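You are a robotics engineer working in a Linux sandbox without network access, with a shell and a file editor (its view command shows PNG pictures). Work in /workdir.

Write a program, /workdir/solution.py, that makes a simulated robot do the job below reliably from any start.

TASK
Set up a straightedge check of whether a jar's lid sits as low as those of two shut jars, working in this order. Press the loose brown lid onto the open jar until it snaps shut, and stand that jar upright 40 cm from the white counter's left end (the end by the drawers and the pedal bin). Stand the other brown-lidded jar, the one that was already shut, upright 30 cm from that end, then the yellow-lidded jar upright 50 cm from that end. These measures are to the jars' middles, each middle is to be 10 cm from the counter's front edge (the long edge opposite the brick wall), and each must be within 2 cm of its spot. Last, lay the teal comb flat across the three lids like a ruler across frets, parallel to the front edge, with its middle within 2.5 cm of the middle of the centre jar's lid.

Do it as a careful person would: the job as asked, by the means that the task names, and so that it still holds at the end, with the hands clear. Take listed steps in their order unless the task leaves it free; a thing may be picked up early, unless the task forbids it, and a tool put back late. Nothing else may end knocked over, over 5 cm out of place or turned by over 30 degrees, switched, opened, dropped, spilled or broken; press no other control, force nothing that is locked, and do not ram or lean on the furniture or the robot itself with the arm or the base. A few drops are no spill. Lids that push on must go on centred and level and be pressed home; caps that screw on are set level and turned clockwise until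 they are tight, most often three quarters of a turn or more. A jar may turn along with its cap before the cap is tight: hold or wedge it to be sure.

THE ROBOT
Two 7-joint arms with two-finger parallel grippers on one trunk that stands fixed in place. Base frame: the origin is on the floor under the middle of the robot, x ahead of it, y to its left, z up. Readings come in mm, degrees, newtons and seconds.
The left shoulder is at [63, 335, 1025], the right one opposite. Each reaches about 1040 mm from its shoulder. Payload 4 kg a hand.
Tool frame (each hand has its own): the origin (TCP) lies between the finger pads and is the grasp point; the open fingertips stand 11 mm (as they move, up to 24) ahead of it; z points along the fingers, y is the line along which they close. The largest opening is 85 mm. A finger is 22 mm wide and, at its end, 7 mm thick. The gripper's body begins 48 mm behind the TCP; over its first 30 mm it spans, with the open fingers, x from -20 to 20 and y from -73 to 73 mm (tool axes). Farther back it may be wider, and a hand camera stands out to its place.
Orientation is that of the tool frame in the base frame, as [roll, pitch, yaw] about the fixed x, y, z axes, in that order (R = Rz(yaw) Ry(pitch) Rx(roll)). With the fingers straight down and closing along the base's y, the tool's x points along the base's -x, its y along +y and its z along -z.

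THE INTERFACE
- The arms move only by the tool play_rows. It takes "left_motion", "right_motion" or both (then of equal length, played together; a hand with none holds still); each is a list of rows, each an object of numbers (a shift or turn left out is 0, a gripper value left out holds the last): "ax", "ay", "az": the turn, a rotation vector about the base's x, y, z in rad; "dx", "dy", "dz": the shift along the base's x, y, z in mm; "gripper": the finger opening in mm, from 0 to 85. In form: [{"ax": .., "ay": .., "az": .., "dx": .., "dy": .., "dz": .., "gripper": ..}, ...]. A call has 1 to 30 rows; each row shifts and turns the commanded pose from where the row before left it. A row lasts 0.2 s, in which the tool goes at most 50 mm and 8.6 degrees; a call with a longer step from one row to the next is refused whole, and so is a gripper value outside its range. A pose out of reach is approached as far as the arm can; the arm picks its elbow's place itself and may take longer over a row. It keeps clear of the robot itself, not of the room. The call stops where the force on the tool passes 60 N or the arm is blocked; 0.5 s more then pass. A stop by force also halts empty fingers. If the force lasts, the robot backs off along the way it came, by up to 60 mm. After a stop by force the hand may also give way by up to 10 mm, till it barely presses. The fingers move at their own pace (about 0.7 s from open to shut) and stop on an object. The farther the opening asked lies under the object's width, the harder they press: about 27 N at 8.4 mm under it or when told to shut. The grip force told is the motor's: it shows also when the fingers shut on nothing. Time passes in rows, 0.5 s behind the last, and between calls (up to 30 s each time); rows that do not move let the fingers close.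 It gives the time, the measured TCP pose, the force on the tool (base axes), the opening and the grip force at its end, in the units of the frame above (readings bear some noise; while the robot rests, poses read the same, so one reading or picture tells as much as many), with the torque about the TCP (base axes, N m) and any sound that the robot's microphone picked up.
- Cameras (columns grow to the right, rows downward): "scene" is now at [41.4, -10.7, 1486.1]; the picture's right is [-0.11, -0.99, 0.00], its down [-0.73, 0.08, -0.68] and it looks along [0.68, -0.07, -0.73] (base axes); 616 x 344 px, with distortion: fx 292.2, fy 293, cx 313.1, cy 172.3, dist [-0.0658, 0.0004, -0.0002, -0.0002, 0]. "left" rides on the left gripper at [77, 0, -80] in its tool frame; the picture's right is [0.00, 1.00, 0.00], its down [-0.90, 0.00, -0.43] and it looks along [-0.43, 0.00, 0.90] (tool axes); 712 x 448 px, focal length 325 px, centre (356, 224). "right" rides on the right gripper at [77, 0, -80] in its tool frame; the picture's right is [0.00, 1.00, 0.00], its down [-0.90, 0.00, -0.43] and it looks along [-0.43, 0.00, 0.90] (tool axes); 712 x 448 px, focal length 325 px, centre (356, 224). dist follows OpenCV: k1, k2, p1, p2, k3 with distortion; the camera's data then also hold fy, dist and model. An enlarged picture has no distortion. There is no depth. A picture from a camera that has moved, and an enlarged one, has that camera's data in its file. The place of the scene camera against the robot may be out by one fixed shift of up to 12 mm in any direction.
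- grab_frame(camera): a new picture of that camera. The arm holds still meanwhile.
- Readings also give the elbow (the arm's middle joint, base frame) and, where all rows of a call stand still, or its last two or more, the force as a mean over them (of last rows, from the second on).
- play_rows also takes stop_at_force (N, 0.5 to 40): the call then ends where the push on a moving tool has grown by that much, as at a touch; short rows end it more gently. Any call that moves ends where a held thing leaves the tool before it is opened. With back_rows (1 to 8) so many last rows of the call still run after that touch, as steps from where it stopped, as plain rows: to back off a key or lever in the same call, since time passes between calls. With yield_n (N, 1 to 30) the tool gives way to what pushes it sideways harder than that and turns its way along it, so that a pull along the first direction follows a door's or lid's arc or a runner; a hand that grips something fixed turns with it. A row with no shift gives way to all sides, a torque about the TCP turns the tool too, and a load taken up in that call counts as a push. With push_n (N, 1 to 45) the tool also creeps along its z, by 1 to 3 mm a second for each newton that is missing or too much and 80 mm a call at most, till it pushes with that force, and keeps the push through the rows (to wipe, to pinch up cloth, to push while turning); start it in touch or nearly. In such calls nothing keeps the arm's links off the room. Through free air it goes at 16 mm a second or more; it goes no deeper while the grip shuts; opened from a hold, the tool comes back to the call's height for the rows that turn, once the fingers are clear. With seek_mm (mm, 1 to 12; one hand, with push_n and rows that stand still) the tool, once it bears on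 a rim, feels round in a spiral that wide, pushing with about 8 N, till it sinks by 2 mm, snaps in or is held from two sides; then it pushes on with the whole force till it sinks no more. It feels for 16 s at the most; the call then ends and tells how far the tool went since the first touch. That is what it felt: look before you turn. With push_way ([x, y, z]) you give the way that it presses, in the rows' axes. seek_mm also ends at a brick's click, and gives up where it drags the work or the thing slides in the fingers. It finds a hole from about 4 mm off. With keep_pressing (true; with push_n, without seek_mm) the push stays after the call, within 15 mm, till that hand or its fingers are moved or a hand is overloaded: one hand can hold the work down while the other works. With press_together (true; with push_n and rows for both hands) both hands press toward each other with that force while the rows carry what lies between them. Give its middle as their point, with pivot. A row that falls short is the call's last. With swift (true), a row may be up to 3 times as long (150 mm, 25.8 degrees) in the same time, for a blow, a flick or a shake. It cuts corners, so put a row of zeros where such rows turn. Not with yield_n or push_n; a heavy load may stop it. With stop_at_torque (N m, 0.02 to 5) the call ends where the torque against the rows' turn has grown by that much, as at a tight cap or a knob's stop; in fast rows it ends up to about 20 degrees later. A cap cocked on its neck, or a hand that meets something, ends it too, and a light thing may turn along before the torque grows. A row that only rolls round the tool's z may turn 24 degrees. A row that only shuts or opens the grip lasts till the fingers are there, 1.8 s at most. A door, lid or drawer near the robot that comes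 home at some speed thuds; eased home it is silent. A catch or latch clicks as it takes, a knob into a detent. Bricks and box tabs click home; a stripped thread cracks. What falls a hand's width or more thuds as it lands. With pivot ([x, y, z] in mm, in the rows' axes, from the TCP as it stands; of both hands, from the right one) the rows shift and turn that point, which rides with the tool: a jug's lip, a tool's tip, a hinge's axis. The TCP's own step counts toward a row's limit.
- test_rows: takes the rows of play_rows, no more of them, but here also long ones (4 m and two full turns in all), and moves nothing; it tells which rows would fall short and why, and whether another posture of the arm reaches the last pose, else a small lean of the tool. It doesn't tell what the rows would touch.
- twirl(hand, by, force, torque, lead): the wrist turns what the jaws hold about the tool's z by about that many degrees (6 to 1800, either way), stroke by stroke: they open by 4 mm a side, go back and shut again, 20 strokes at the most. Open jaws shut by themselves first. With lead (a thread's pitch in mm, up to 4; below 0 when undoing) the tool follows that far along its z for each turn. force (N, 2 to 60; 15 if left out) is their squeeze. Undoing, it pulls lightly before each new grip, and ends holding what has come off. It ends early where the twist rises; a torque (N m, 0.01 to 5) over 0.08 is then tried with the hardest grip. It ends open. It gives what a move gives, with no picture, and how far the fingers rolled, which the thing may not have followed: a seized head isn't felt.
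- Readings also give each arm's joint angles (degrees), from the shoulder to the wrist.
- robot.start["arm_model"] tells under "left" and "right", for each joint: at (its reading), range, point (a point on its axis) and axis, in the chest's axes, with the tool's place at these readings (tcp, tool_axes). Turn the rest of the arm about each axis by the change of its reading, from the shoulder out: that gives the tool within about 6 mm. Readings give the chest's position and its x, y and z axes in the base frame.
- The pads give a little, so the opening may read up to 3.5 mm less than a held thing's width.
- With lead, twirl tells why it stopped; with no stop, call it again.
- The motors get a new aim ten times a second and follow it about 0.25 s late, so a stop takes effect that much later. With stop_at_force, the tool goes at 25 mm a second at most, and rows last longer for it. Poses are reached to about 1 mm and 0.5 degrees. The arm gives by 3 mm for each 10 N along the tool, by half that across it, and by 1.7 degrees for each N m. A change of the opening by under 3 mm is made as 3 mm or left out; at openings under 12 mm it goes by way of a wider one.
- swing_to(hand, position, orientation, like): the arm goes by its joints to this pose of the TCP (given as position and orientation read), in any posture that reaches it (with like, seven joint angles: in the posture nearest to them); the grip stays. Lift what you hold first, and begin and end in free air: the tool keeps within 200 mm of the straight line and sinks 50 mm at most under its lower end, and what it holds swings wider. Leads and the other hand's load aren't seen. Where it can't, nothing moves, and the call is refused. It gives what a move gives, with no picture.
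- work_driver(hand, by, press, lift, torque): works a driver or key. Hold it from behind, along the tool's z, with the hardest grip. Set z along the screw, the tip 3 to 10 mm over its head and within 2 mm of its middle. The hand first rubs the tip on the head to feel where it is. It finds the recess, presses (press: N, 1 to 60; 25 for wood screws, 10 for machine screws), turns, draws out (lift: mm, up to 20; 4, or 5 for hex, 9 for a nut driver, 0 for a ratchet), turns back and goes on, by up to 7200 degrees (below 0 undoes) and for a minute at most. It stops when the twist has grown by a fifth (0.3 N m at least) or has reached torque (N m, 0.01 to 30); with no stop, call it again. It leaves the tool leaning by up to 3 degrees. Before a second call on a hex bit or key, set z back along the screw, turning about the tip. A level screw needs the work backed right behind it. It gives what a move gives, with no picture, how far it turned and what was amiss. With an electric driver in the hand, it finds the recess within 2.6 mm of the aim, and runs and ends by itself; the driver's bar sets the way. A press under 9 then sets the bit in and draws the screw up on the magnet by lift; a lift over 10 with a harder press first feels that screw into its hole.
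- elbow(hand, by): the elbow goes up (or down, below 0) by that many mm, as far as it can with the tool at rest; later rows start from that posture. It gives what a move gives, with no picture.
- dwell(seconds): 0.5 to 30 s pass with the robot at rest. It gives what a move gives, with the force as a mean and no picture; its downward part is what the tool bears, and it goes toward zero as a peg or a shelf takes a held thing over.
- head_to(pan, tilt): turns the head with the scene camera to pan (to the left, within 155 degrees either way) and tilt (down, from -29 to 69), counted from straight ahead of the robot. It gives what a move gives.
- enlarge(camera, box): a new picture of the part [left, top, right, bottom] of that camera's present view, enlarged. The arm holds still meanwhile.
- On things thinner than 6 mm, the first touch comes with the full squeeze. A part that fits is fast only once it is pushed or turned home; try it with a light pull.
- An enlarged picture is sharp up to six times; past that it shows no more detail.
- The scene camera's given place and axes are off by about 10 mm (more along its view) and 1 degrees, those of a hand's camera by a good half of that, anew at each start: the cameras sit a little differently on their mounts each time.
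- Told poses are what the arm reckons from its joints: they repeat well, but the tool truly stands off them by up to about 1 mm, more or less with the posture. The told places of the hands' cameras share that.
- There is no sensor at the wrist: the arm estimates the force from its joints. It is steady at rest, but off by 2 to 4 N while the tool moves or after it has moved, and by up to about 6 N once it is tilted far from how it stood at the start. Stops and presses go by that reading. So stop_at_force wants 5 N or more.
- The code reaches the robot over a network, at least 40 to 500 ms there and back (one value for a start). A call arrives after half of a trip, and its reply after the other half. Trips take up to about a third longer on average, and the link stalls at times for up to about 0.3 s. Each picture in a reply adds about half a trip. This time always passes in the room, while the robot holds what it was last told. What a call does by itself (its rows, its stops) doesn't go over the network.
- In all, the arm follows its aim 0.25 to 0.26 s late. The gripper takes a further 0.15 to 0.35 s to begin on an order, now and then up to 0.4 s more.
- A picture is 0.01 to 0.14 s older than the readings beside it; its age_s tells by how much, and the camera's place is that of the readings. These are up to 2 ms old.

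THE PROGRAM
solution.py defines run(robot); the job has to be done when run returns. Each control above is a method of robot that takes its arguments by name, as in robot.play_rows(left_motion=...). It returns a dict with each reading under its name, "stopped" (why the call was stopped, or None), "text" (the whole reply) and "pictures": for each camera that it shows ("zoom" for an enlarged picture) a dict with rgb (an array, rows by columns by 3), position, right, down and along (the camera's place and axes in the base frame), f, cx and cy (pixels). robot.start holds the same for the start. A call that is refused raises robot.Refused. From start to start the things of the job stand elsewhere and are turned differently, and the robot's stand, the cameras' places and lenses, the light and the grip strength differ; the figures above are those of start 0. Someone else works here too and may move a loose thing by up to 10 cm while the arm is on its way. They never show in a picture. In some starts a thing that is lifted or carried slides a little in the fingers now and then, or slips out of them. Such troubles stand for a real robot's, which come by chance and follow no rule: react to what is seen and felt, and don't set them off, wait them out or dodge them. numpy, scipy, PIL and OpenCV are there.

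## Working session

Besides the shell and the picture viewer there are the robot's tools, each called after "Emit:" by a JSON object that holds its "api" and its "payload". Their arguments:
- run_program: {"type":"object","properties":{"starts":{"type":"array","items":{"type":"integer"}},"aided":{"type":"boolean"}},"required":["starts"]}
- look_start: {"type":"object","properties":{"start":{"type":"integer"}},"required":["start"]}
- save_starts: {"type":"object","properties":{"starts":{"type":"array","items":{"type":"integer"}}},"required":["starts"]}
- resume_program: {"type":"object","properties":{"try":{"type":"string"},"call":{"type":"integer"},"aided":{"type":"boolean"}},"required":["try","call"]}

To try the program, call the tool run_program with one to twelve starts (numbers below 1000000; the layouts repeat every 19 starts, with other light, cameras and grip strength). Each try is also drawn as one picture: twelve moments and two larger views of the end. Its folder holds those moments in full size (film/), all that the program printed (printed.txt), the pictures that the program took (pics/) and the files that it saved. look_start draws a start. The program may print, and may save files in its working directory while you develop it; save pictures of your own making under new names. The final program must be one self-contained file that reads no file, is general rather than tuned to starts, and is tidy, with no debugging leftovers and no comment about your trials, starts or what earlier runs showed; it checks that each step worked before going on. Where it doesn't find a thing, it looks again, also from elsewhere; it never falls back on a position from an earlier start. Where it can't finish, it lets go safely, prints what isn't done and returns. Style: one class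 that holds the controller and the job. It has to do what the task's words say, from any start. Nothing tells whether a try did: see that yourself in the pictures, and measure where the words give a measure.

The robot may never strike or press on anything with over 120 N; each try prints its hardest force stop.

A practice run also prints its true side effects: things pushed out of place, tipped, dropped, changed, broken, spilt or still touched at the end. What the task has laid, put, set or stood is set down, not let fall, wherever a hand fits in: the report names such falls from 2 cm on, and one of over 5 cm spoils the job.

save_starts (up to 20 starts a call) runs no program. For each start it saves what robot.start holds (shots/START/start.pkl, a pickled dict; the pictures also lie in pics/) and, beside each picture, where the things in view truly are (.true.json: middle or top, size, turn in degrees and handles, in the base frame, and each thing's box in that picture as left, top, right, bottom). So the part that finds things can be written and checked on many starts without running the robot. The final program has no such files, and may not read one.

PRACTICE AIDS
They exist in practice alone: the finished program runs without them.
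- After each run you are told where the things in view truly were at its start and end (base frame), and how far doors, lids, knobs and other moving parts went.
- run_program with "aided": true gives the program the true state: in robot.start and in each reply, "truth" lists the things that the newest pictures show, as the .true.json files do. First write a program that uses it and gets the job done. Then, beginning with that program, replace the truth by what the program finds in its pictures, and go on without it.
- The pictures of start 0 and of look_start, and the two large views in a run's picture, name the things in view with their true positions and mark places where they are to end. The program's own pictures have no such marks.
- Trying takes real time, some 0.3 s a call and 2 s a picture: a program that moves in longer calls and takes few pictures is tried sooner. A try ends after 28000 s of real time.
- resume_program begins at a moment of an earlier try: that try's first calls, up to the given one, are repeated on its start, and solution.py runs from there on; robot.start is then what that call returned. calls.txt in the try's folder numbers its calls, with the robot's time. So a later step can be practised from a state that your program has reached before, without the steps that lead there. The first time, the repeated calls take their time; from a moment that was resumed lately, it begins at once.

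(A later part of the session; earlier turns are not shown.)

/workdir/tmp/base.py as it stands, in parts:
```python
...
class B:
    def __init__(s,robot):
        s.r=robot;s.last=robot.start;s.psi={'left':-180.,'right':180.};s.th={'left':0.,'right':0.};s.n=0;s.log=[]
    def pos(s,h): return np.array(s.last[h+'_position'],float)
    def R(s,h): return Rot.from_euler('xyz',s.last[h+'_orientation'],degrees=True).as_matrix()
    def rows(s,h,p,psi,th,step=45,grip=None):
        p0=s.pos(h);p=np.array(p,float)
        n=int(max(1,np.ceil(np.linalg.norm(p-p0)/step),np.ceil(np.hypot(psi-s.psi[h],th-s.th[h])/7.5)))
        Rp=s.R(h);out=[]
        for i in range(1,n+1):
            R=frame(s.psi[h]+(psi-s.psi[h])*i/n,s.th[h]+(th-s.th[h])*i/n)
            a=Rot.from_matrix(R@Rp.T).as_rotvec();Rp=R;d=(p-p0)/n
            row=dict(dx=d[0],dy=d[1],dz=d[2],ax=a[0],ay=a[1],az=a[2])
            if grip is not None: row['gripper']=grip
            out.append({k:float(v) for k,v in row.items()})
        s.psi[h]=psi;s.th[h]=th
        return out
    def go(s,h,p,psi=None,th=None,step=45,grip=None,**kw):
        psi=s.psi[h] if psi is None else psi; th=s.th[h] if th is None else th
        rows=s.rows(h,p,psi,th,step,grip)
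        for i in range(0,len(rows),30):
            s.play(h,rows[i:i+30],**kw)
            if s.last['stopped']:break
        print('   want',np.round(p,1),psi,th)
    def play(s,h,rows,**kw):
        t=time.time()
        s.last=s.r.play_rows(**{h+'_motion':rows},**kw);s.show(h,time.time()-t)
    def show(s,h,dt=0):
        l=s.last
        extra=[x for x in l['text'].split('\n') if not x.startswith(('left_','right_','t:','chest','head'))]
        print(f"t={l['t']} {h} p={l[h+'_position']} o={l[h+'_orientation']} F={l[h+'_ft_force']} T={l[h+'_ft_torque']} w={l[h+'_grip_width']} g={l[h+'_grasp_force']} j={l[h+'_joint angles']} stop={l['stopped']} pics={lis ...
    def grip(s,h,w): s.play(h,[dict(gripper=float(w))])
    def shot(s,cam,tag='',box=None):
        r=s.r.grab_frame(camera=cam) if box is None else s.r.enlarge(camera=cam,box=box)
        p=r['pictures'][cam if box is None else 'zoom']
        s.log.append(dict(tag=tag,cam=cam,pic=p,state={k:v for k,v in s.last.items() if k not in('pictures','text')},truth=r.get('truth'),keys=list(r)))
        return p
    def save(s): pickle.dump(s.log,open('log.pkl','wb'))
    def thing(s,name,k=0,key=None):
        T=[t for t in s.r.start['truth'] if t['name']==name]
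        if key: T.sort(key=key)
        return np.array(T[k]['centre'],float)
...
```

```bash
cd /workdir; ls runs/002_start0 runs/002_start0/pics; head -c 7000 runs/002_start0/printed.txt; echo ......; grep -A2 "stop=stopped" runs/002_start0/printed.txt | cut -c1-150; head -20 runs/002_start0/calls.txt | cut -c1-200
```

```text
runs/002_start0:
calls.txt
film
film.png
log.pkl
pics
printed.txt
solution.py

runs/002_start0/pics:
000_left.json
000_left.png
000_right.json
000_right.png
000_scene.json
000_scene.png
005_scene.json
005_scene.png
008_left.json
008_left.png
009_zoom.json
009_zoom.png
012_left.json
012_left.png
014_left.json
014_left.png
054_left.json
054_left.png
058_right.json
058_right.png
[{'name': 'body butter jar', 'centre': [446.0, 96.0, 925.0], 'size': [64.0, 64.0, 49.0], 'yaw': 80.0, 'tilt': 0, 'foot_top_z': [900.0, 949.0]}, {'name': 'counter front strip', 'top': [594.0, -56.0, 900.0], 'size': [780.0, 230.0], 'yaw': -45.0}]
t=5.0 right p=[329.2, -430.1, 1149.7] o=[-179.8, -0.2, 19.9] F=[0.9, 0.6, -1.3] T=[-0.1, 0.3, 0.06] w=85.3 g=0.1 j=[-53.7, -3.4, -29.9, 90.3, -1.9, 92.6, 43.6] stop=None pics=[] ["right joints allow a turn about the tool's z of: [220.0, -130.0]"] real=5.5
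   want [ 330 -430 1150] 20 0
t: 5.0
left_position: [349.4, 140.2, 1177.9]
left_orientation: [-180.0, 0.0, -179.9]
left_ft_force: [0.0, 0.9, 0.4]
left_ft_torque: [-0.14, -0.09, 0.05]
left_grip_width: 85.3
left_grasp_force: 0.1
left_joint angles: [31.7, 4.7, -1.5, 77.3, 0.2, 97.9, 146.7]
left_elbow: [92.1, 316.1, 1444.2]
right_position: [329.2, -430.1, 1149.7]
right_orientation: [-179.8, -0.2, 19.9]
right_ft_force: [0.9, 0.6, -1.3]
right_ft_torque: [-0.1, 0.3, 0.06]
right_grip_width: 85.3
right_grasp_force: 0.1
right_joint angles: [-53.7, -3.4, -29.9, 90.3, -1.9, 92.6, 43.6]
right_elbow: [38.0, -310.9, 1444.9]
right joints allow a turn about the tool's z of: [220.0, -130.0]
chest position: [0.1, -0.1, 1024.8]
chest axes: [[1.0, 0.0, 0.0], [0.0, 1.0, 0.0], [0.0, 0.0, 1.0]]
head pan, tilt: [-6.2, 47.1]
['stopped', 'text', 't', 'left_position', 'left_orientation', 'left_ft_force', 'left_ft_torque', 'left_grip_width', 'left_grasp_force', 'left_joint angles', 'left_elbow', 'right_position', 'right_orientation', 'right_ft_force', 'right_ft_torque', 'right_grip_width', 'right_grasp_force', 'right_joint angles', 'right_elbow', "right joints allow a turn about the tool's z of", 'chest position', 'chest axes', 'head pan, tilt', 'truth', 'pictures']
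t=10.1 left p=[329.3, 399.7, 1149.3] o=[179.8, 0.0, -19.9] F=[-0.4, 1.4, -0.2] T=[-0.2, -0.01, 0.06] w=85.3 g=0.0 j=[4.0, -5.6, 16.7, 92.6, 1.5, 92.8, 32.5] stop=None pics=[] ["left joints allow a turn about the tool's z of: [140.0, -210.0]"] real=5.7
   want [ 330  400 1150] -20 0
{'stopped': None, 'text': 'left hand would fall short: row 2 (row 2: joint 6 at its end (1 is at the shoulder); short by 237.0 mm and 0.0 degrees; no clear posture reaches the last pose from here)', 'left hand would fall short': 'row 2 (row 2: joint 6 at its end (1 is at the shoulder); short by 237.0 mm and 0.0 degrees; no clear posture reaches the last pose from here)', 'truth': [{'name': 'body butter jar', 'centre': [446.0, 96.0, 925.0], 'size': [64.0, 64.0, 49.0], 'yaw': 80.0, 'tilt': 0, 'foot_top_z': [900.0, 949.0]}, {'name': 'counter front strip', 'top': [594.0, -56.0, 900.0], 'size': [780.0, 230.0], 'yaw': -45.0}, {'name': 'body butter jar', 'centre': [665.0, -226.0, 925.0], 'size': [64.0, 64.0, 49.0], 'yaw': -45.0, 'tilt': 0, 'foot_top_z': [900.0, 949.0]}, {'name': 'clay mask jar', 'centre': [750.0, -127.0, 925.0], 'size': [64.0, 64.0, 49.0], 'yaw': -45.0, 'tilt': 0, 'foot_top_z': [900.0, 949.0]}, {'name': 'comb', 'centre': [636.0, 29.0, 902.0], 'size': [175.0, 40.0, 4.0], 'yaw': -45.0, 'tilt': 0, 'foot_top_z': [900.0, 904.0]}, {'name': 'lid', 'centre': [368.0, 156.0, 905.0], 'size': [72.0, 72.0, 10.0], 'yaw': -45.0, 'tilt': 0, 'foot_top_z': [900.0, 909.0]}, {'name': 'kitchen scale', 'centre': [548.0, 343.0, 909.0], 'size': [170.0, 220.0, 18.0], 'yaw': -45.0, 'tilt': 0, 'foot_top_z': [900.0, 918.0]}, {'name': 'kitchen scale tare button', 'centre': [526.0, 243.0, 919.0], 'handles': [[526.0, 243.0, 921.0]], 'moves': 'slides', 'axis': [0.0, 0.0, -1.0], 'now': -0.0, 'shut_open': [0.0, 2.0]},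 {'name': 'spray bottle trigger', 'centre': [673.0, 541.0, 1125.0], 'handles': [[668.0, 545.0, 1120.0]], 'moves': 'turns', 'axis': [-0.57, -0.82, 0.0], 'pivot': [677.0, 539.0, 1148.0], 'now': -0.0, 'shut_open': [0.0, 20.0]}, {'name': 'spray bottle', 'centre': [703.0, 520.0, 1035.0], 'size': [111.0, 58.0, 270.0], 'yaw': -35.0, 'tilt': 0, 'foot_top_z': [900.0, 1170.0]}, {'name': 'lid', 'centre': [665.0, -226.0, 948.0], 'size': [72.0, 72.0, 10.0], 'yaw': -45.0, 'tilt': 0, 'foot_top_z': [943.0, 953.0]}], 'pictures': {}}
t=13.5 left p=[400.5, 120.8, 1120.0] o=[180.0, -10.0, -35.3] F=[1.1, 0.8, 0.8] T=[-0.03, 0.15, 0.03] w=85.3 g=0.0 j=[23.6, 4.6, -8.0, 89.0, 0.0, 76.5, 3.8] stop=None pics=[] ["left joints allow a turn about the tool's z of: [170.0, -180.0]"] real=3.4
   want [ 400  120 1120] -35 10
['stopped', 'text', 'taken', 'truth', 'pictures']
{'position': array([ 451.3,   84.8, 1211.8]), 'right': array([-5.785e-01, -8.157e-01, -4.000e-04]), 'down': array([-0.7863,  0.5575,  0.2663]), 'along': array([-0.217 ,  0.1543, -0.9639]), 'f': 1213.1, 'cx': 382.1, 'cy': 511.5, 'age_s': 0.105, 'rgb': (448, 712, 3)} [349.13010095 147.24172892]
t=16.3 left p=[368.2, 154.8, 959.9] o=[-179.7, 0.2, -45.0] F=[-1.1, 1.0, -0.3] T=[0.0, -0.04, 0.06] w=85.3 g=0.1 j=[22.4, 12.5, -8.7, 109.6, 2.6, 58.2, 12.7] stop=None pics=[] ["left joints allow a turn about the tool's z of: [240.0, -200.0]"] real=2.6
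   want [368. 156. 960.] -45 0
t=18.0 left p=[445.7, 95.8, 1000.2] o=[179.9, -0.1, -45.0] F=[-0.4, 0.4, -0.1] T=[-0.23, 0.04, 0.05] w=85.3 g=0.0 j=[26.7, 22.0, -6.2, 87.9, 2.4, 70.2, 11.7] stop=None pics=[] ["left joints allow a turn about the tool's z of: [220.0, -250.0]"] real=1.6
   want [ 446.   96. 1000.] -45 0
t=20.6 left p=[540.3, -29.6, 1000.2] o=[179.9, -0.1, -45.0] F=[-1.4, 0.0, 0.5] T=[-0.09, -0.15, 0.02] w=85.3 g=0.0 j=[34.3, 43.0, -5.6, 51.4, 3.8, 85.5, 6.2] stop=None pics=[] ["left joints allow a turn about the tool's z of: [190.0, -200.0]"] real=2.1
   want [ 540  -30 1000] -45 0
t=21.8 left p=[540.3, -29.2, 933.1] o=[179.9, -0.1, -45.0] F=[-0.3, 0.1, -0.9] T=[-0.15, -0.07, -0.03] w=85.3 g=0.1 j=[34.0, 44.9, -5.7, 60.3, 4.1, 74.9, 5.9] stop=None pics=[] ["left joints allow a turn about the tool's z of: [190.0, -210.0]"] real=1.2
   want [540 -30 932] -45 0
t=23.4 left p=[539.4, -30.2, 931.5] o=[179.9, -0.1, -45.0] F=[0.7, 0.0, -0.8] T=[-0.2, 0.11, 0.04] w=85.3 g=0.0 j=[34.1, 44.9, -5.7, 60.5, 4.1, 74.6, 5.7] stop=None pics=[] ["left joints allow a turn about the tool's z of: [190.0, -210.0]"] real=2.1
t=29.1 left p=[540.1, -30.1, 911.3] o=[-179.9, 0.0, -45.0] F=[-1.6, 0.2, 0.4] T=[-0.26, -0.38, 0.04] w=85.3 g=0.2 j=[34.2, 46.0, -5.6, 62.2, 4.3, 72.0, 5.6] stop=stopped in row 25 (left hand): the force on the tool changed by as much as was asked; the commanded pose now lies on the row's line, as far along as the tool got pics=[] ["left joints allow a turn about the tool's z of: [190.0, -210.0]", "stopped in row 25 (left hand): the force on the tool changed by as much as was asked; the commanded pose now lies on the row's line, as far along as the tool got"] real=6.3
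   want [540 -30 905] -45 0
t=30.2 left p=[540.0, -30.1, 911.3] o=[-179.9, 0.0, -45.0] F=[-1.8, 0.2, 0.1] T=[-0.26, -0.41, 0.04] w=85.3 g=0.3 j=[34.2, 46.0, -5.6, 62.2, 4.3, 72.0, 5.6] stop=None pics=[] [] real=0.0
t=31.1 left p=[539.2, -29.5, 931.1] o=[-179.9, 0.1, -45.0] F=[0.6, 1.7, -0.8] T=[-0.38, 0.06, 0.06] w=85.3 g=0.1 j......
t=29.1 left p=[540.1, -30.1, 911.3] o=[-179.9, 0.0, -45.0] F=[-1.6, 0.2, 0.4] T=[-0.26, -0.38, 0.04] w=85.3 g=0.2 j=[34.2, 46.0, -5.6, 62.2, 4.3, 72.0
   want [540 -30 905] -45 0
t=30.2 left p=[540.0, -30.1, 911.3] o=[-179.9, 0.0, -45.0] F=[-1.8, 0.2, 0.1] T=[-0.26, -0.41, 0.04] w=85.3 g=0.3 j=[34.2, 46.0, -5.6, 62.2, 4.3, 72.0
--
t=39.0 left p=[540.9, -30.5, 914.6] o=[-179.9, 0.0, -45.1] F=[-0.6, 1.6, 0.8] T=[-0.27, -0.01, 0.09] w=76.4 g=0.3 j=[34.2, 46.0, -5.7, 61.6, 4.3, 72.6
   want [540 -30 905] -45 0
t=40.1 left p=[541.0, -30.6, 914.6] o=[-179.9, 0.0, -45.1] F=[-0.4, 1.3, 0.3] T=[-0.27, -0.02, 0.09] w=76.4 g=0.3 j=[34.2, 46.0, -5.7, 61.6, 4.3, 72.6
--
t=47.8 left p=[540.3, -30.1, 919.2] o=[-179.9, 0.0, -45.2] F=[-1.1, 2.3, 0.7] T=[-0.5, -0.11, 0.12] w=60.5 g=0.7 j=[34.1, 45.7, -5.8, 61.4, 4.4, 73.2,
   want [540 -30 905] -45 0
t=49.0 left p=[540.4, -30.2, 919.2] o=[-179.9, 0.0, -45.2] F=[-0.8, 2.1, 0.2] T=[-0.5, -0.09, 0.11] w=60.5 g=0.0 j=[34.1, 45.7, -5.8, 61.4, 4.4, 73.2,
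--
t=55.9 left p=[540.5, -29.7, 922.3] o=[-179.9, 0.0, -45.2] F=[-0.1, 0.9, 1.2] T=[-0.16, 0.1, -0.03] w=44.3 g=0.0 j=[34.1, 45.5, -5.8, 61.1, 4.4, 73.6,
   want [540 -30 905] -45 0
t=57.1 left p=[540.6, -29.8, 922.3] o=[-179.9, 0.0, -45.2] F=[0.1, 0.7, 0.5] T=[-0.15, 0.11, -0.03] w=44.3 g=0.0 j=[34.1, 45.5, -5.8, 61.1, 4.4, 73.6,
--
t=63.4 left p=[540.6, -30.0, 924.7] o=[-179.9, 0.0, -45.2] F=[0.2, 2.1, 0.8] T=[-0.4, 0.11, 0.09] w=20.4 g=0.1 j=[34.1, 45.5, -5.8, 60.8, 4.4, 73.9, 5
   want [540 -30 905] -45 0
t=64.6 left p=[540.7, -30.1, 924.7] o=[-179.9, 0.0, -45.2] F=[0.4, 2.0, 0.1] T=[-0.42, 0.11, 0.09] w=20.4 g=0.0 j=[34.1, 45.5, -5.8, 60.8, 4.4, 73.9, 
--
t=71.0 left p=[540.5, -29.5, 924.4] o=[179.9, -0.1, -45.1] F=[-0.6, 1.5, 0.6] T=[-0.22, -0.11, 0.06] w=0.0 g=19.4 j=[33.9, 45.3, -5.9, 61.0, 4.3, 73.7
   want [540 -30 905] -45 0
t=72.2 left p=[540.6, -29.7, 924.4] o=[179.9, -0.2, -45.1] F=[-0.3, 1.2, -0.2] T=[-0.25, -0.13, 0.06] w=0.0 g=19.8 j=[33.9, 45.3, -5.9, 61.1, 4.3, 73.
1 5.0 s play_rows
2 10.1 s play_rows
3 10.3 s grab_frame
4 10.6 s test_rows
5 13.5 s play_rows
6 13.7 s grab_frame
7 13.9 s enlarge
8 16.3 s play_rows
9 16.5 s grab_frame
10 18.0 s play_rows
11 18.2 s grab_frame
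12 20.6 s play_rows
13 21.8 s play_rows
14 23.4 s play_rows
15 29.1 s play_rows
16 30.2 s dwell
17 31.1 s play_rows
18 32.5 s play_rows
19 33.4 s play_rows
20 39.0 s play_rows
```

```bash
cd /workdir; cat > tmp/mont.py <<'E'
import sys,cv2,numpy as np
out=sys.argv[1];cols=int(sys.argv[2]);W=int(sys.argv[3]);H=W*448//712
ims=[]
for f in sys.argv[4:]:
    im=cv2.imread(f);h,w=im.shape[:2];k=min(W/w,H/h);im=cv2.resize(im,(int(w*k),int(h*k)),interpolation=cv2.INTER_AREA);c=np.zeros((H,W,3),np.uint8);c[:im.shape[0],:im.shape[1]]=im
    cv2.putText(c,f.split('/')[-1][:-4],(4,14),0,0.45,(0,0,255),1);ims.append(c)
while len(ims)%cols: ims.append(ims[0]*0)
cv2.imwrite(out,np.vstack([np.hstack(ims[i:i+cols]) for i in range(0,len(ims),cols)]))
E
P=runs/002_start0/pics; python3 tmp/mont.py tmp/m.png 2 712 $P/005_scene.png $P/008_left.png $P/009_zoom.png $P/012_left.png $P/014_left.png $P/054_left.png $P/058_right.png
```

```text
(no output)
```

View /workdir/tmp/m.png

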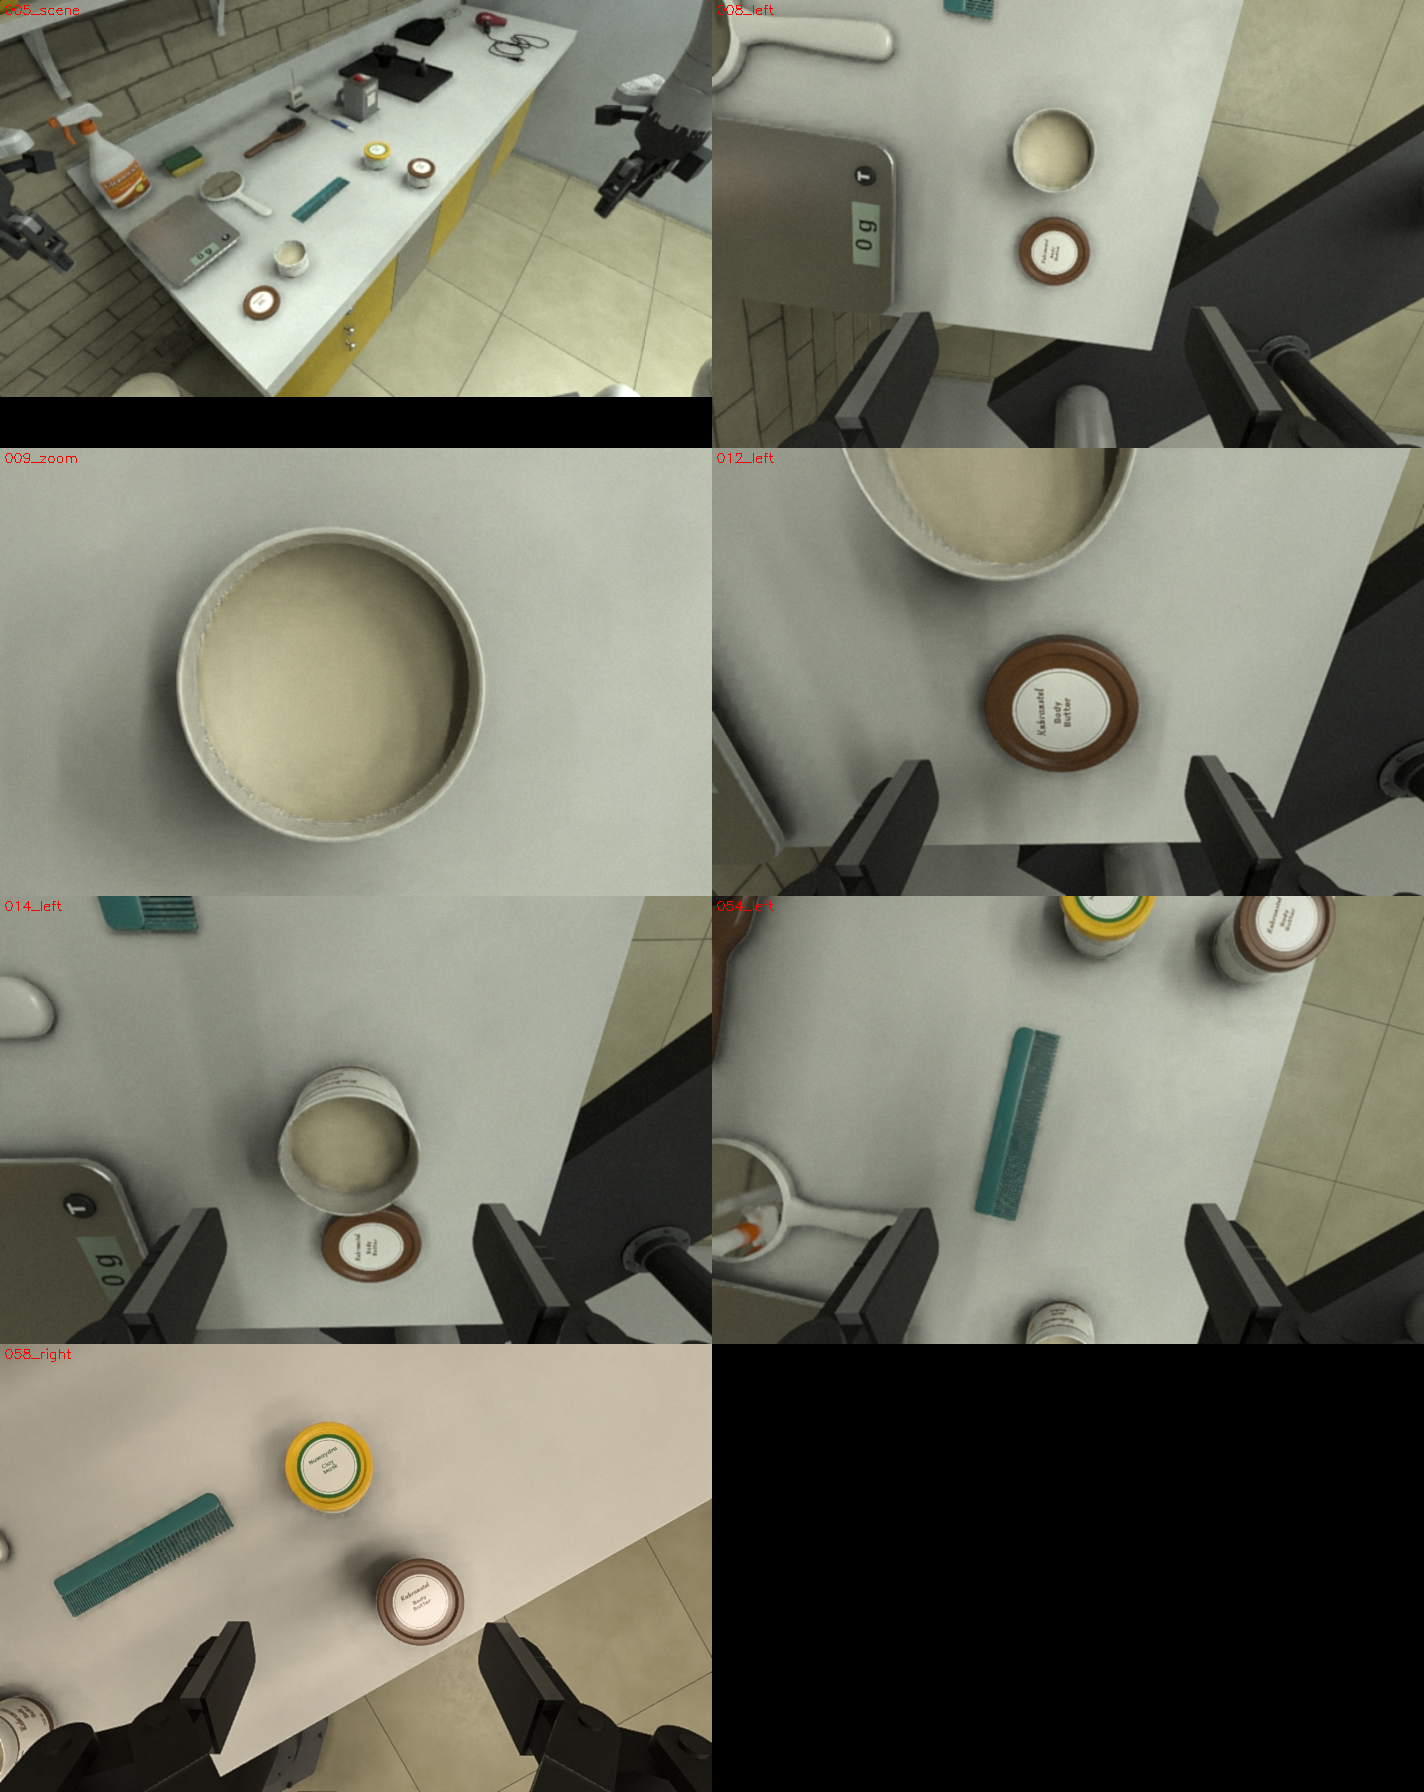

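```bash
cd /workdir; python3 - <<'E'
s=open('tmp/base.py').read()
s=s.replace("s.n=0;s.log=[]","s.n=0;s.log=[];s.cp={h:s.pos(h) for h in s.psi};s.cR={h:s.R(h) for h in s.psi}")
s=s.replace("p0=s.pos(h);p=np.array(p,float)","p0=s.cp[h];p=np.array(p,float)")
s=s.replace("Rp=s.R(h);out=[]","Rp=s.cR[h];out=[]")
s=s.replace("s.psi[h]=psi;s.th[h]=th\n","s.psi[h]=psi;s.th[h]=th;s.cp[h]=p;s.cR[h]=Rp\n")
s=s.replace("s.show(h,time.time()-t)","s.show(h,time.time()-t)\n        if s.last['stopped'] or 'push_n' in kw: s.cp[h]=s.pos(h)")
s=s.replace("if not x.startswith(('left_','right_','t:','chest','head'))","if not x.startswith(('left_','right_','t:','chest','head','left joints','right joints','stopped in'))")
s=s.replace(""" j={l[h+'_joint angles']} stop={l['stopped']} pics={list(l.get('pictures',{}))} {extra} real={dt:.1f}""",""" stop={(l['stopped'] or '')[:70]} {extra}""")
s=s.replace("        print('   want',np.round(p,1),psi,th)\n","").replace("        rows=s.rows(h,p,psi,th,step,grip)\n","        rows=s.rows(h,p,psi,th,step,grip);print('go',np.round(p,1),psi,th,end=' ')\n")
s=s.replace("        return p\n    def save","        if tag: print('SHOT',tag,[(t['name'][:4],t['centre'],t.get('tilt'),t.get('yaw')) for t in r.get('truth',[]) if t['name'] in('lid','comb','body butter jar','clay mask jar')])\n        return p\n    def save")
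open('tmp/base.py','w').write(s)
E
cat tmp/base.py > solution.py; cat >> solution.py <<'E'
def run(robot):
    b=B(robot)
    lid=b.thing('lid',0,lambda t:t['centre'][2]);jar=b.thing('body butter jar',0,lambda t:t['centre'][0])
    br=b.thing('body butter jar',1,lambda t:t['centre'][0]);ye=b.thing('clay mask jar');comb=b.thing('comb')
    c=np.array([t for t in robot.start['truth'] if 'top' in t][0]['top'][:2]);u=np.array([1,-1])/2**.5;v=np.array([1,1])/2**.5
    sd=lambda s,d:c+(s-410)*u+(d-130)*v
    L='left';Rr='right'
    b.go(Rr,[330,-430,1150],20,0)
    b.go(L,[330,300,1150],-45,0)
    b.go(L,[*lid[:2],960],-45,0)
    b.go(L,[*lid[:2],917.5],step=10);b.shot(L,'around')
    b.grip(L,60);b.shot(L,'gripped')
    b.go(L,[*lid[:2],985],step=20);b.shot(L,'lifted')
    b.go(L,[*jar[:2],985],step=20);b.shot(L,'above')
    b.go(L,[*jar[:2],969],step=5)
    for z in np.arange(967,950,-1.5):
        b.go(L,[*jar[:2],z])
        if b.last['left_ft_force'][2]>38 or b.last['stopped']: break
    b.shot(L,'pressed')
    b.go(L,[*jar[:2],962]);b.grip(L,85);b.shot(L,'open')
    b.go(L,[*jar[:2],1010]);b.shot(L,'after')
    def carry(h,a,path,psi,th):
        b.go(h,[*a[:2],1010],psi,th,grip=85);b.go(h,[*a[:2],950],step=15);b.shot(h,'aroundjar');b.grip(h,60)
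        b.go(h,[*a[:2],965],step=10);b.last=robot.dwell(seconds=0.5);b.show(h);b.shot(h,'liftjar')
        for q in path: b.go(h,[*q,965],step=25)
        b.go(h,[*q,944],step=2,stop_at_force=6);b.grip(h,85);b.go(h,[*q,1020]);b.shot(h,'placed')
    carry(L,jar,[sd(400,100)],-45,0)
    b.go(L,[330,300,1150],-45,0)
    b.go(Rr,[600,-230,1080],30,15)
    carry(Rr,br,[sd(480,140),sd(440,185),sd(360,185),sd(300,130),sd(300,100)],45,0)
    carry(Rr,ye,[sd(500,100)],20,20)
    b.go(Rr,[330,-430,1150],20,0)
    b.go(L,[*comb[:2],1050],-45,0,grip=60);b.go(L,[*comb[:2],960]);b.shot(L,'overcomb')
    b.go(L,[*comb[:2],926],step=10);b.go(L,[*comb[:2],910],step=1,stop_at_force=6)
    z=b.pos(L)[2]+23-19.2+0.6
    b.go(L,[*comb[:2],z]);b.grip(L,30);b.shot(L,'gripcomb')
    b.go(L,[*comb[:2],990],step=15);b.shot(L,'liftcomb')
    q=sd(400,100);b.go(L,[*q,990],step=20);b.shot(L,'abovecomb');b.go(L,[*q,970],step=1,stop_at_force=6)
    b.grip(L,55);b.go(L,[*q,1050],step=20);b.shot(L,'done')
    b.go(L,[330,300,1150],-45,0);b.shot('scene','end')
    b.save()
E
```

```text
(no output)
```

Emit:
{"api": "run_program", "payload": {"starts": [0], "aided": true}}

```text
start 0: the program ran to its end; ended at 126 s after 91 calls; force stops 0; side effects: none; picture: runs/003_start0/film.png
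truly, at the start (base frame, mm): body butter jar middle [446.0, 96.0, 925.0], turned 80.0 degrees; counter front strip top [594.0, -56.0, 900.0], turned -45.0 degrees; body butter jar middle [665.0, -226.0, 925.0], turned -45.0 degrees; clay mask jar middle [750.0, -127.0, 925.0], turned -45.0 degrees; comb middle [636.0, 29.0, 902.0], turned -45.0 degrees; lid middle [368.0, 156.0, 905.0], turned -45.0 degrees; kitchen scale tare button middle [526.0, 243.0, 919.0], slid to -0.0 (shut 0.0, open 2.0); lid middle [665.0, -226.0, 948.0], turned -45.0 degrees; kitchen scale middle [548.0, 343.0, 909.0], turned -45.0 degrees; lid middle [750.0, -127.0, 948.0], turned -45.0 degrees
truly, at the end (base frame, mm): body butter jar middle [565.0, -70.0, 925.0], turned 80.0 degrees; body butter jar middle [496.0, 1.0, 925.0], turned -45.0 degrees; clay mask jar middle [636.0, -141.0, 925.0], turned -45.0 degrees; comb middle [566.0, -71.0, 955.0], turned -45.0 degrees; lid middle [565.0, -70.0, 948.0], turned -45.0 degrees; kitchen scale tare button middle [526.0, 243.0, 919.0], slid to -0.0 (shut 0.0, open 2.0); kitchen scale middle [548.0, 343.0, 909.0], turned -45.0 degrees; lid middle [496.0, 1.0, 948.0], turned -45.0 degrees; hand mirror middle [672.0, 241.0, 906.0], turned 48.0 degrees
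truly, parts that move: kitchen scale tare button slides from 0 (shut) to 2 (open) mm: -0 at the start, -0 to -0 on the way, -0 at the end; spray bottle trigger turns from 0 (shut) to 20 (open) degrees: -0 at the start, -0 to -0 on the way, -0 at the end; second drawer slides from 0 (shut) to 485 (open) mm: 0 at the start, 0 to 0 on the way, 0 at the end; outlet switch turns from -12 (shut) to 12 (open) degrees: -12 at the start, -12 to -12 on the way, -12 at the end
 T=[-0.14, -0.1, 0.0] w=39.9 g=23.3 stop= []
SHOT gripcomb [('body', [565.0, -70.0, 925.0], 0, 80.0), ('body', [496.0, 1.0, 925.0], 0, -45.0), ('clay', [636.0, -141.0, 925.0], 0, -45.0), ('comb', [636.0, 28.0, 902.0], 0, -45.0), ('lid', [565.0, -70.0, 948.0], 0, -45.0), ('lid', [496.0, 1.0, 948.0], 0, -45.0), ('lid', [636.0, -141.0, 948.0], 0, -45.0)]
go [636.  29. 990.] -45 0 t=111.9 left p=[636.2, 28.8, 989.6] o=[180.0, 0.0, -45.1] F=[-0.5, 1.0, -1.9] T=[-0.32, 0.02, 0.02] w=39.9 g=23.1 stop= []
SHOT liftcomb [('body', [565.0, -70.0, 925.0], 0, 80.0), ('body', [496.0, 1.0, 925.0], 0, -45.0), ('clay', [636.0, -141.0, 925.0], 0, -45.0), ('comb', [636.0, 28.0, 968.0], 0, -45.0), ('lid', [565.0, -70.0, 948.0], 0, -45.0), ('lid', [496.0, 1.0, 948.0], 0, -45.0), ('lid', [636.0, -141.0, 948.0], 0, -45.0)]
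go [565.7 -70.1 990. ] -45 0 t=114.3 left p=[566.8, -70.4, 990.0] o=[-179.9, -0.1, -45.1] F=[-0.4, -0.3, -1.2] T=[0.12, -0.07, -0.02] w=39.9 g=23.4 stop= []
SHOT abovecomb [('body', [565.0, -70.0, 925.0], 0, 80.0), ('body', [496.0, 1.0, 925.0], 0, -45.0), ('clay', [636.0, -141.0, 925.0], 0, -45.0), ('comb', [567.0, -71.0, 969.0], 0, -45.0), ('lid', [565.0, -70.0, 948.0], 0, -45.0), ('lid', [636.0, -141.0, 948.0], 0, -45.0), ('lid', [496.0, 1.0, 948.0], 0, -45.0)]
go [565.7 -70.1 970. ] -45 0 t=118.9 left p=[566.1, -70.8, 976.2] o=[180.0, -0.1, -45.1] F=[-0.8, 1.2, 1.7] T=[-0.13, -0.18, 0.0] w=39.9 g=23.6 stop=stopped in row 18 (left hand): the force on the tool changed by as muc []
t=120.2 left p=[566.1, -70.8, 976.1] o=[180.0, -0.1, -45.1] F=[-0.6, 1.1, 1.0] T=[-0.17, -0.19, 0.0] w=55.2 g=0.2 stop= []
go [ 565.7  -70.1 1050. ] -45 0 t=121.7 left p=[565.4, -69.8, 1049.6] o=[180.0, -0.1, -45.1] F=[0.4, 1.0, 0.0] T=[-0.31, 0.18, 0.08] w=55.2 g=0.1 stop= []
SHOT done [('body', [565.0, -70.0, 925.0], 0, 80.0), ('body', [496.0, 1.0, 925.0], 0, -45.0), ('clay', [636.0, -141.0, 925.0], 0, -45.0), ('comb', [566.0, -71.0, 955.0], 0, -45.0), ('lid', [565.0, -70.0, 948.0], 0, -45.0), ('lid', [496.0, 1.0, 948.0], 0, -45.0), ('lid', [636.0, -141.0, 948.0], 0, -45.0)]
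go [ 330  300 1150] -45 0 t=125.8 left p=[331.3, 299.4, 1149.6] o=[180.0, 0.0, -45.1] F=[-0.6, 0.8, -0.7] T=[-0.22, -0.03, 0.09] w=55.2 g=0.1 stop= []
SHOT end [('body', [565.0, -70.0, 925.0], 0, 80.0), ('body', [496.0, 1.0, 925.0], 0, -45.0), ('clay', [636.0, -141.0, 925.0], 0, -45.0), ('comb', [566.0, -71.0, 955.0], 0, -45.0), ('lid', [565.0, -70.0, 948.0], 0, -45.0), ('lid', [496.0, 1.0, 948.0], 0, -45.0)]
```

```bash
cd /workdir; sed -n 4,48p runs/003_start0/printed.txt | sed -E "s/ T=\[[^]]*\]//; s/ o=\[[^]]*\]//" | cut -c1-230; echo; sed -n '/overcomb/,/gripcomb/p' runs/003_start0/printed.txt | sed -E "s/ T=\[[^]]*\]//; s/ o=\[[^]]*\]//" | cut -c1-130; P=runs/003_start0/pics; python3 tmp/mont.py tmp/m.png 4 450 $(ls $P/*.png | tail -n +4 | head -24)
```

```text
go [368.  156.  917.5] -45 0 t=12.9 left p=[367.2, 156.1, 916.6] F=[0.6, 0.4, 0.6] w=85.3 g=0.1 stop= []
SHOT around [('body', [446.0, 96.0, 925.0], 0, 80.0), ('body', [665.0, -226.0, 925.0], 0, -45.0), ('clay', [750.0, -127.0, 925.0], 0, -45.0), ('comb', [636.0, 29.0, 902.0], 0, -45.0), ('lid', [368.0, 156.0, 905.0], 0, -45.0), ('li
t=14.5 left p=[366.9, 156.3, 916.5] F=[0.4, 0.4, 0.9] w=72.0 g=26.6 stop= []
SHOT gripped [('body', [446.0, 96.0, 925.0], 0, 80.0), ('body', [665.0, -226.0, 925.0], 0, -45.0), ('clay', [750.0, -127.0, 925.0], 0, -45.0), ('comb', [636.0, 29.0, 902.0], 0, -45.0), ('lid', [367.0, 155.0, 905.0], 0, -45.0), ('l
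go [368. 156. 985.] -45 0 t=16.4 left p=[367.4, 156.2, 984.7] F=[-0.8, 0.6, -0.2] w=72.0 g=26.9 stop= []
SHOT lifted [('body', [446.0, 96.0, 925.0], 0, 80.0), ('body', [665.0, -226.0, 925.0], 0, -45.0), ('clay', [750.0, -127.0, 925.0], 0, -45.0), ('comb', [636.0, 29.0, 902.0], 0, -45.0), ('lid', [368.0, 155.0, 973.0], 0, -45.0), ('li
go [446.  96. 985.] -45 0 t=18.4 left p=[445.1, 95.8, 983.7] F=[-1.5, 1.3, 0.8] w=72.0 g=26.5 stop= []
SHOT above [('body', [446.0, 96.0, 925.0], 0, 80.0), ('body', [665.0, -226.0, 925.0], 0, -45.0), ('clay', [750.0, -127.0, 925.0], 0, -45.0), ('comb', [636.0, 29.0, 902.0], 0, -45.0), ('lid', [446.0, 95.0, 972.0], 0, -45.0), ('lid'
go [446.  96. 969.] -45 0 t=20.2 left p=[445.4, 96.4, 967.9] F=[-1.8, 0.6, 1.4] w=72.0 g=27.2 stop= []
go [446.  96. 967.] -45 0 t=21.1 left p=[445.3, 96.2, 966.2] F=[-1.0, 0.4, 1.4] w=72.0 g=26.5 stop= []
go [446.   96.  965.5] -45 0 t=22.0 left p=[445.2, 96.4, 965.1] F=[-0.7, 0.3, 0.9] w=72.0 g=26.7 stop= []
go [446.  96. 964.] -45 0 t=22.9 left p=[445.0, 96.4, 962.6] F=[-1.0, 0.2, 1.0] w=72.0 g=26.5 stop= []
go [446.   96.  962.5] -45 0 t=23.8 left p=[445.1, 96.3, 961.5] F=[-0.7, -0.3, 0.8] w=72.0 g=26.7 stop= []
go [446.  96. 961.] -45 0 t=24.7 left p=[445.2, 96.2, 961.2] F=[-0.9, 0.3, 3.1] w=72.0 g=26.6 stop= []
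go [446.   96.  959.5] -45 0 t=25.6 left p=[445.3, 96.1, 961.1] F=[-1.2, 0.5, 5.5] w=72.0 g=26.6 stop= []
go [446.  96. 958.] -45 0 t=26.5 left p=[445.5, 96.0, 961.0] F=[-1.9, 1.2, 9.2] w=72.0 g=27.1 stop= []
go [446.   96.  956.5] -45 0 t=27.4 left p=[445.9, 96.0, 960.8] F=[-2.5, 1.5, 11.0] w=72.0 g=26.9 stop= []
go [446.  96. 955.] -45 0 t=28.3 left p=[445.6, 96.4, 960.2] F=[-1.7, 2.7, 12.4] w=72.0 g=26.7 stop= ['heard: snap']
go [446.   96.  953.5] -45 0 t=29.1 left p=[445.6, 96.4, 960.2] F=[-3.6, 2.7, 14.5] w=72.0 g=26.7 stop= []
go [446.  96. 952.] -45 0 t=30.0 left p=[445.7, 96.4, 960.2] F=[-4.4, 3.4, 18.2] w=72.0 g=26.3 stop= []
go [446.   96.  950.5] -45 0 t=30.9 left p=[445.7, 96.4, 960.1] F=[-3.2, 3.3, 19.6] w=72.0 g=27.1 stop= []
SHOT pressed [('body', [446.0, 95.0, 925.0], 0, 80.0), ('body', [665.0, -226.0, 925.0], 0, -45.0), ('clay', [750.0, -127.0, 925.0], 0, -45.0), ('comb', [636.0, 29.0, 902.0], 0, -45.0), ('lid', [446.0, 95.0, 948.0], 0, -45.0), ('li
go [446.  96. 962.] -45 0 t=32.3 left p=[444.5, 96.3, 960.0] F=[-0.4, 0.4, -0.8] w=72.0 g=26.6 stop= []
t=33.6 left p=[444.7, 96.3, 961.3] F=[-0.2, 0.6, 0.1] w=84.8 g=0.1 stop= []
SHOT open [('body', [445.0, 96.0, 925.0], 0, 80.0), ('body', [665.0, -226.0, 925.0], 0, -45.0), ('clay', [750.0, -127.0, 925.0], 0, -45.0), ('comb', [636.0, 29.0, 902.0], 0, -45.0), ('lid', [445.0, 96.0, 948.0], 0, -45.0), ('lid',
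go [ 446.   96. 1010.] -45 0 t=35.0 left p=[445.0, 96.7, 1009.7] F=[0.1, 1.1, 1.2] w=84.8 g=0.1 stop= []
SHOT after [('body', [445.0, 96.0, 925.0], 0, 80.0), ('body', [665.0, -226.0, 925.0], 0, -45.0), ('clay', [750.0, -127.0, 925.0], 0, -45.0), ('comb', [636.0, 29.0, 902.0], 0, -45.0), ('lid', [445.0, 96.0, 948.0], 0, -45.0), ('lid'
go [ 446.   96. 1010.] -45 0 t=36.1 left p=[445.0, 96.7, 1009.0] F=[-0.1, 1.0, 1.5] w=84.8 g=0.1 stop= []
go [446.  96. 950.] -45 0 t=37.6 left p=[445.7, 96.3, 949.2] F=[-0.1, 0.3, -0.4] w=84.8 g=0.0 stop= []
SHOT aroundjar [('body', [445.0, 96.0, 925.0], 0, 80.0), ('body', [665.0, -226.0, 925.0], 0, -45.0), ('clay', [750.0, -127.0, 925.0], 0, -45.0), ('comb', [636.0, 29.0, 902.0], 0, -45.0), ('lid', [445.0, 96.0, 948.0], 0, -45.0), ('
t=39.2 left p=[445.6, 96.5, 949.8] F=[-0.1, 0.3, 0.1] w=71.6 g=26.7 stop= []
go [446.  96. 965.] -45 0 t=40.3 left p=[445.0, 96.6, 964.3] F=[-0.5, 1.6, -4.2] w=71.6 g=26.6 stop= []
t=41.5 left p=[445.0, 96.7, 964.1] F=[-0.4, 1.6, -4.2] w=71.6 g=26.4 stop= []
SHOT liftjar [('body', [445.0, 96.0, 939.0], 0, 80.0), ('body', [665.0, -226.0, 925.0], 0, -45.0), ('clay', [750.0, -127.0, 925.0], 0, -45.0), ('comb', [636.0, 29.0, 902.0], 0, -45.0), ('lid', [445.0, 96.0, 963.0], 0, -45.0), ('li
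go [565.7 -70.1 965. ] -45 0 t=44.3 left p=[565.0, -70.5, 963.7] F=[-0.5, 1.6, -0.3] w=71.6 g=26.2 stop= []
go [565.7 -70.1 944. ] -45 0 t=47.3 left p=[565.3, -70.0, 949.9] F=[-2.0, 1.8, -0.2] w=71.6 g=26.5 stop=stopped in row 11 (left hand): the force on the tool changed by as muc []
t=48.6 left p=[565.3, -70.0, 950.0] F=[-1.8, 1.8, -0.2] w=85.3 g=0.0 stop= []
go [ 565.7  -70.1 1020. ] -45 0 t=49.7 left p=[564.8, -70.2, 1020.3] F=[0.2, 0.1, -1.3] w=85.3 g=0.1 stop= []
SHOT placed [('body', [565.0, -70.0, 925.0], 0, 80.0), ('body', [665.0, -226.0, 925.0], 0, -45.0), ('clay', [750.0, -127.0, 925.0], 0, -45.0), ('comb', [636.0, 29.0, 902.0], 0, -45.0), ('lid', [565.0, -70.0, 948.0], 0, -45.0), ('l
go [ 330  300 1150] -45 0 t=53.7 left p=[330.6, 298.3, 1149.8] F=[0.6, 1.4, -1.2] w=85.3 g=0.0 stop= []
go [ 600 -230 1080] 30 15 t=56.8 right p=[599.8, -230.8, 1078.7] F=[2.3, 0.2, -0.3] w=85.3 g=0.0 stop= []
go [ 665. -226. 1010.] 45 0 t=58.0 right p=[665.0, -226.9, 1010.0] F=[1.2, 0.2, -0.3] w=85.3 g=0.0 stop= []
go [ 665. -226.  950.] 45 0 t=60.3 right p=[665.0, -225.0, 949.5] F=[1.0, -0.5, -1.4] w=85.3 g=0.0 stop= []
SHOT aroundjar [('body', [565.0, -70.0, 925.0], 0, 80.0), ('body', [665.0, -226.0, 925.0], 0, -45.0), ('clay', [750.0, -127.0, 925.0], 0, -45.0), ('comb', [636.0, 29.0, 902.0], 0, -45.0), ('lid', [565.0, -70.0, 948.0], 0, -45.0), 
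t=61.9 right p=[664.9, -225.9, 949.9] F=[0.7, -0.2, -1.5] w=71.6 g=27.0 stop= []

SHOT overcomb [('body', [565.0, -70.0, 925.0], 0, 80.0), ('body', [496.0, 1.0, 925.0], 0, -45.0), ('clay', [636.0, -141.0, 925.0],
go [636.  29. 926.] -45 0 t=104.2 left p=[636.1, 28.1, 926.0] F=[-0.8, 0.1, -0.2] w=60.5 g=0.0 stop= []
go [636.  29. 910.] -45 0 t=107.6 left p=[635.8, 28.8, 919.1] F=[-0.1, 1.4, 0.0] w=60.5 g=0.1 stop=stopped in row 14 (left hand): 
go [636.   29.  923.5] -45 0 t=108.6 left p=[635.9, 28.5, 923.4] F=[-1.4, 0.8, -1.1] w=60.5 g=0.1 stop= []
t=109.9 left p=[635.8, 28.5, 923.4] F=[-1.3, 0.9, -0.9] w=39.9 g=23.3 stop= []
SHOT gripcomb [('body', [565.0, -70.0, 925.0], 0, 80.0), ('body', [496.0, 1.0, 925.0], 0, -45.0), ('clay', [636.0, -141.0, 925.0],
```

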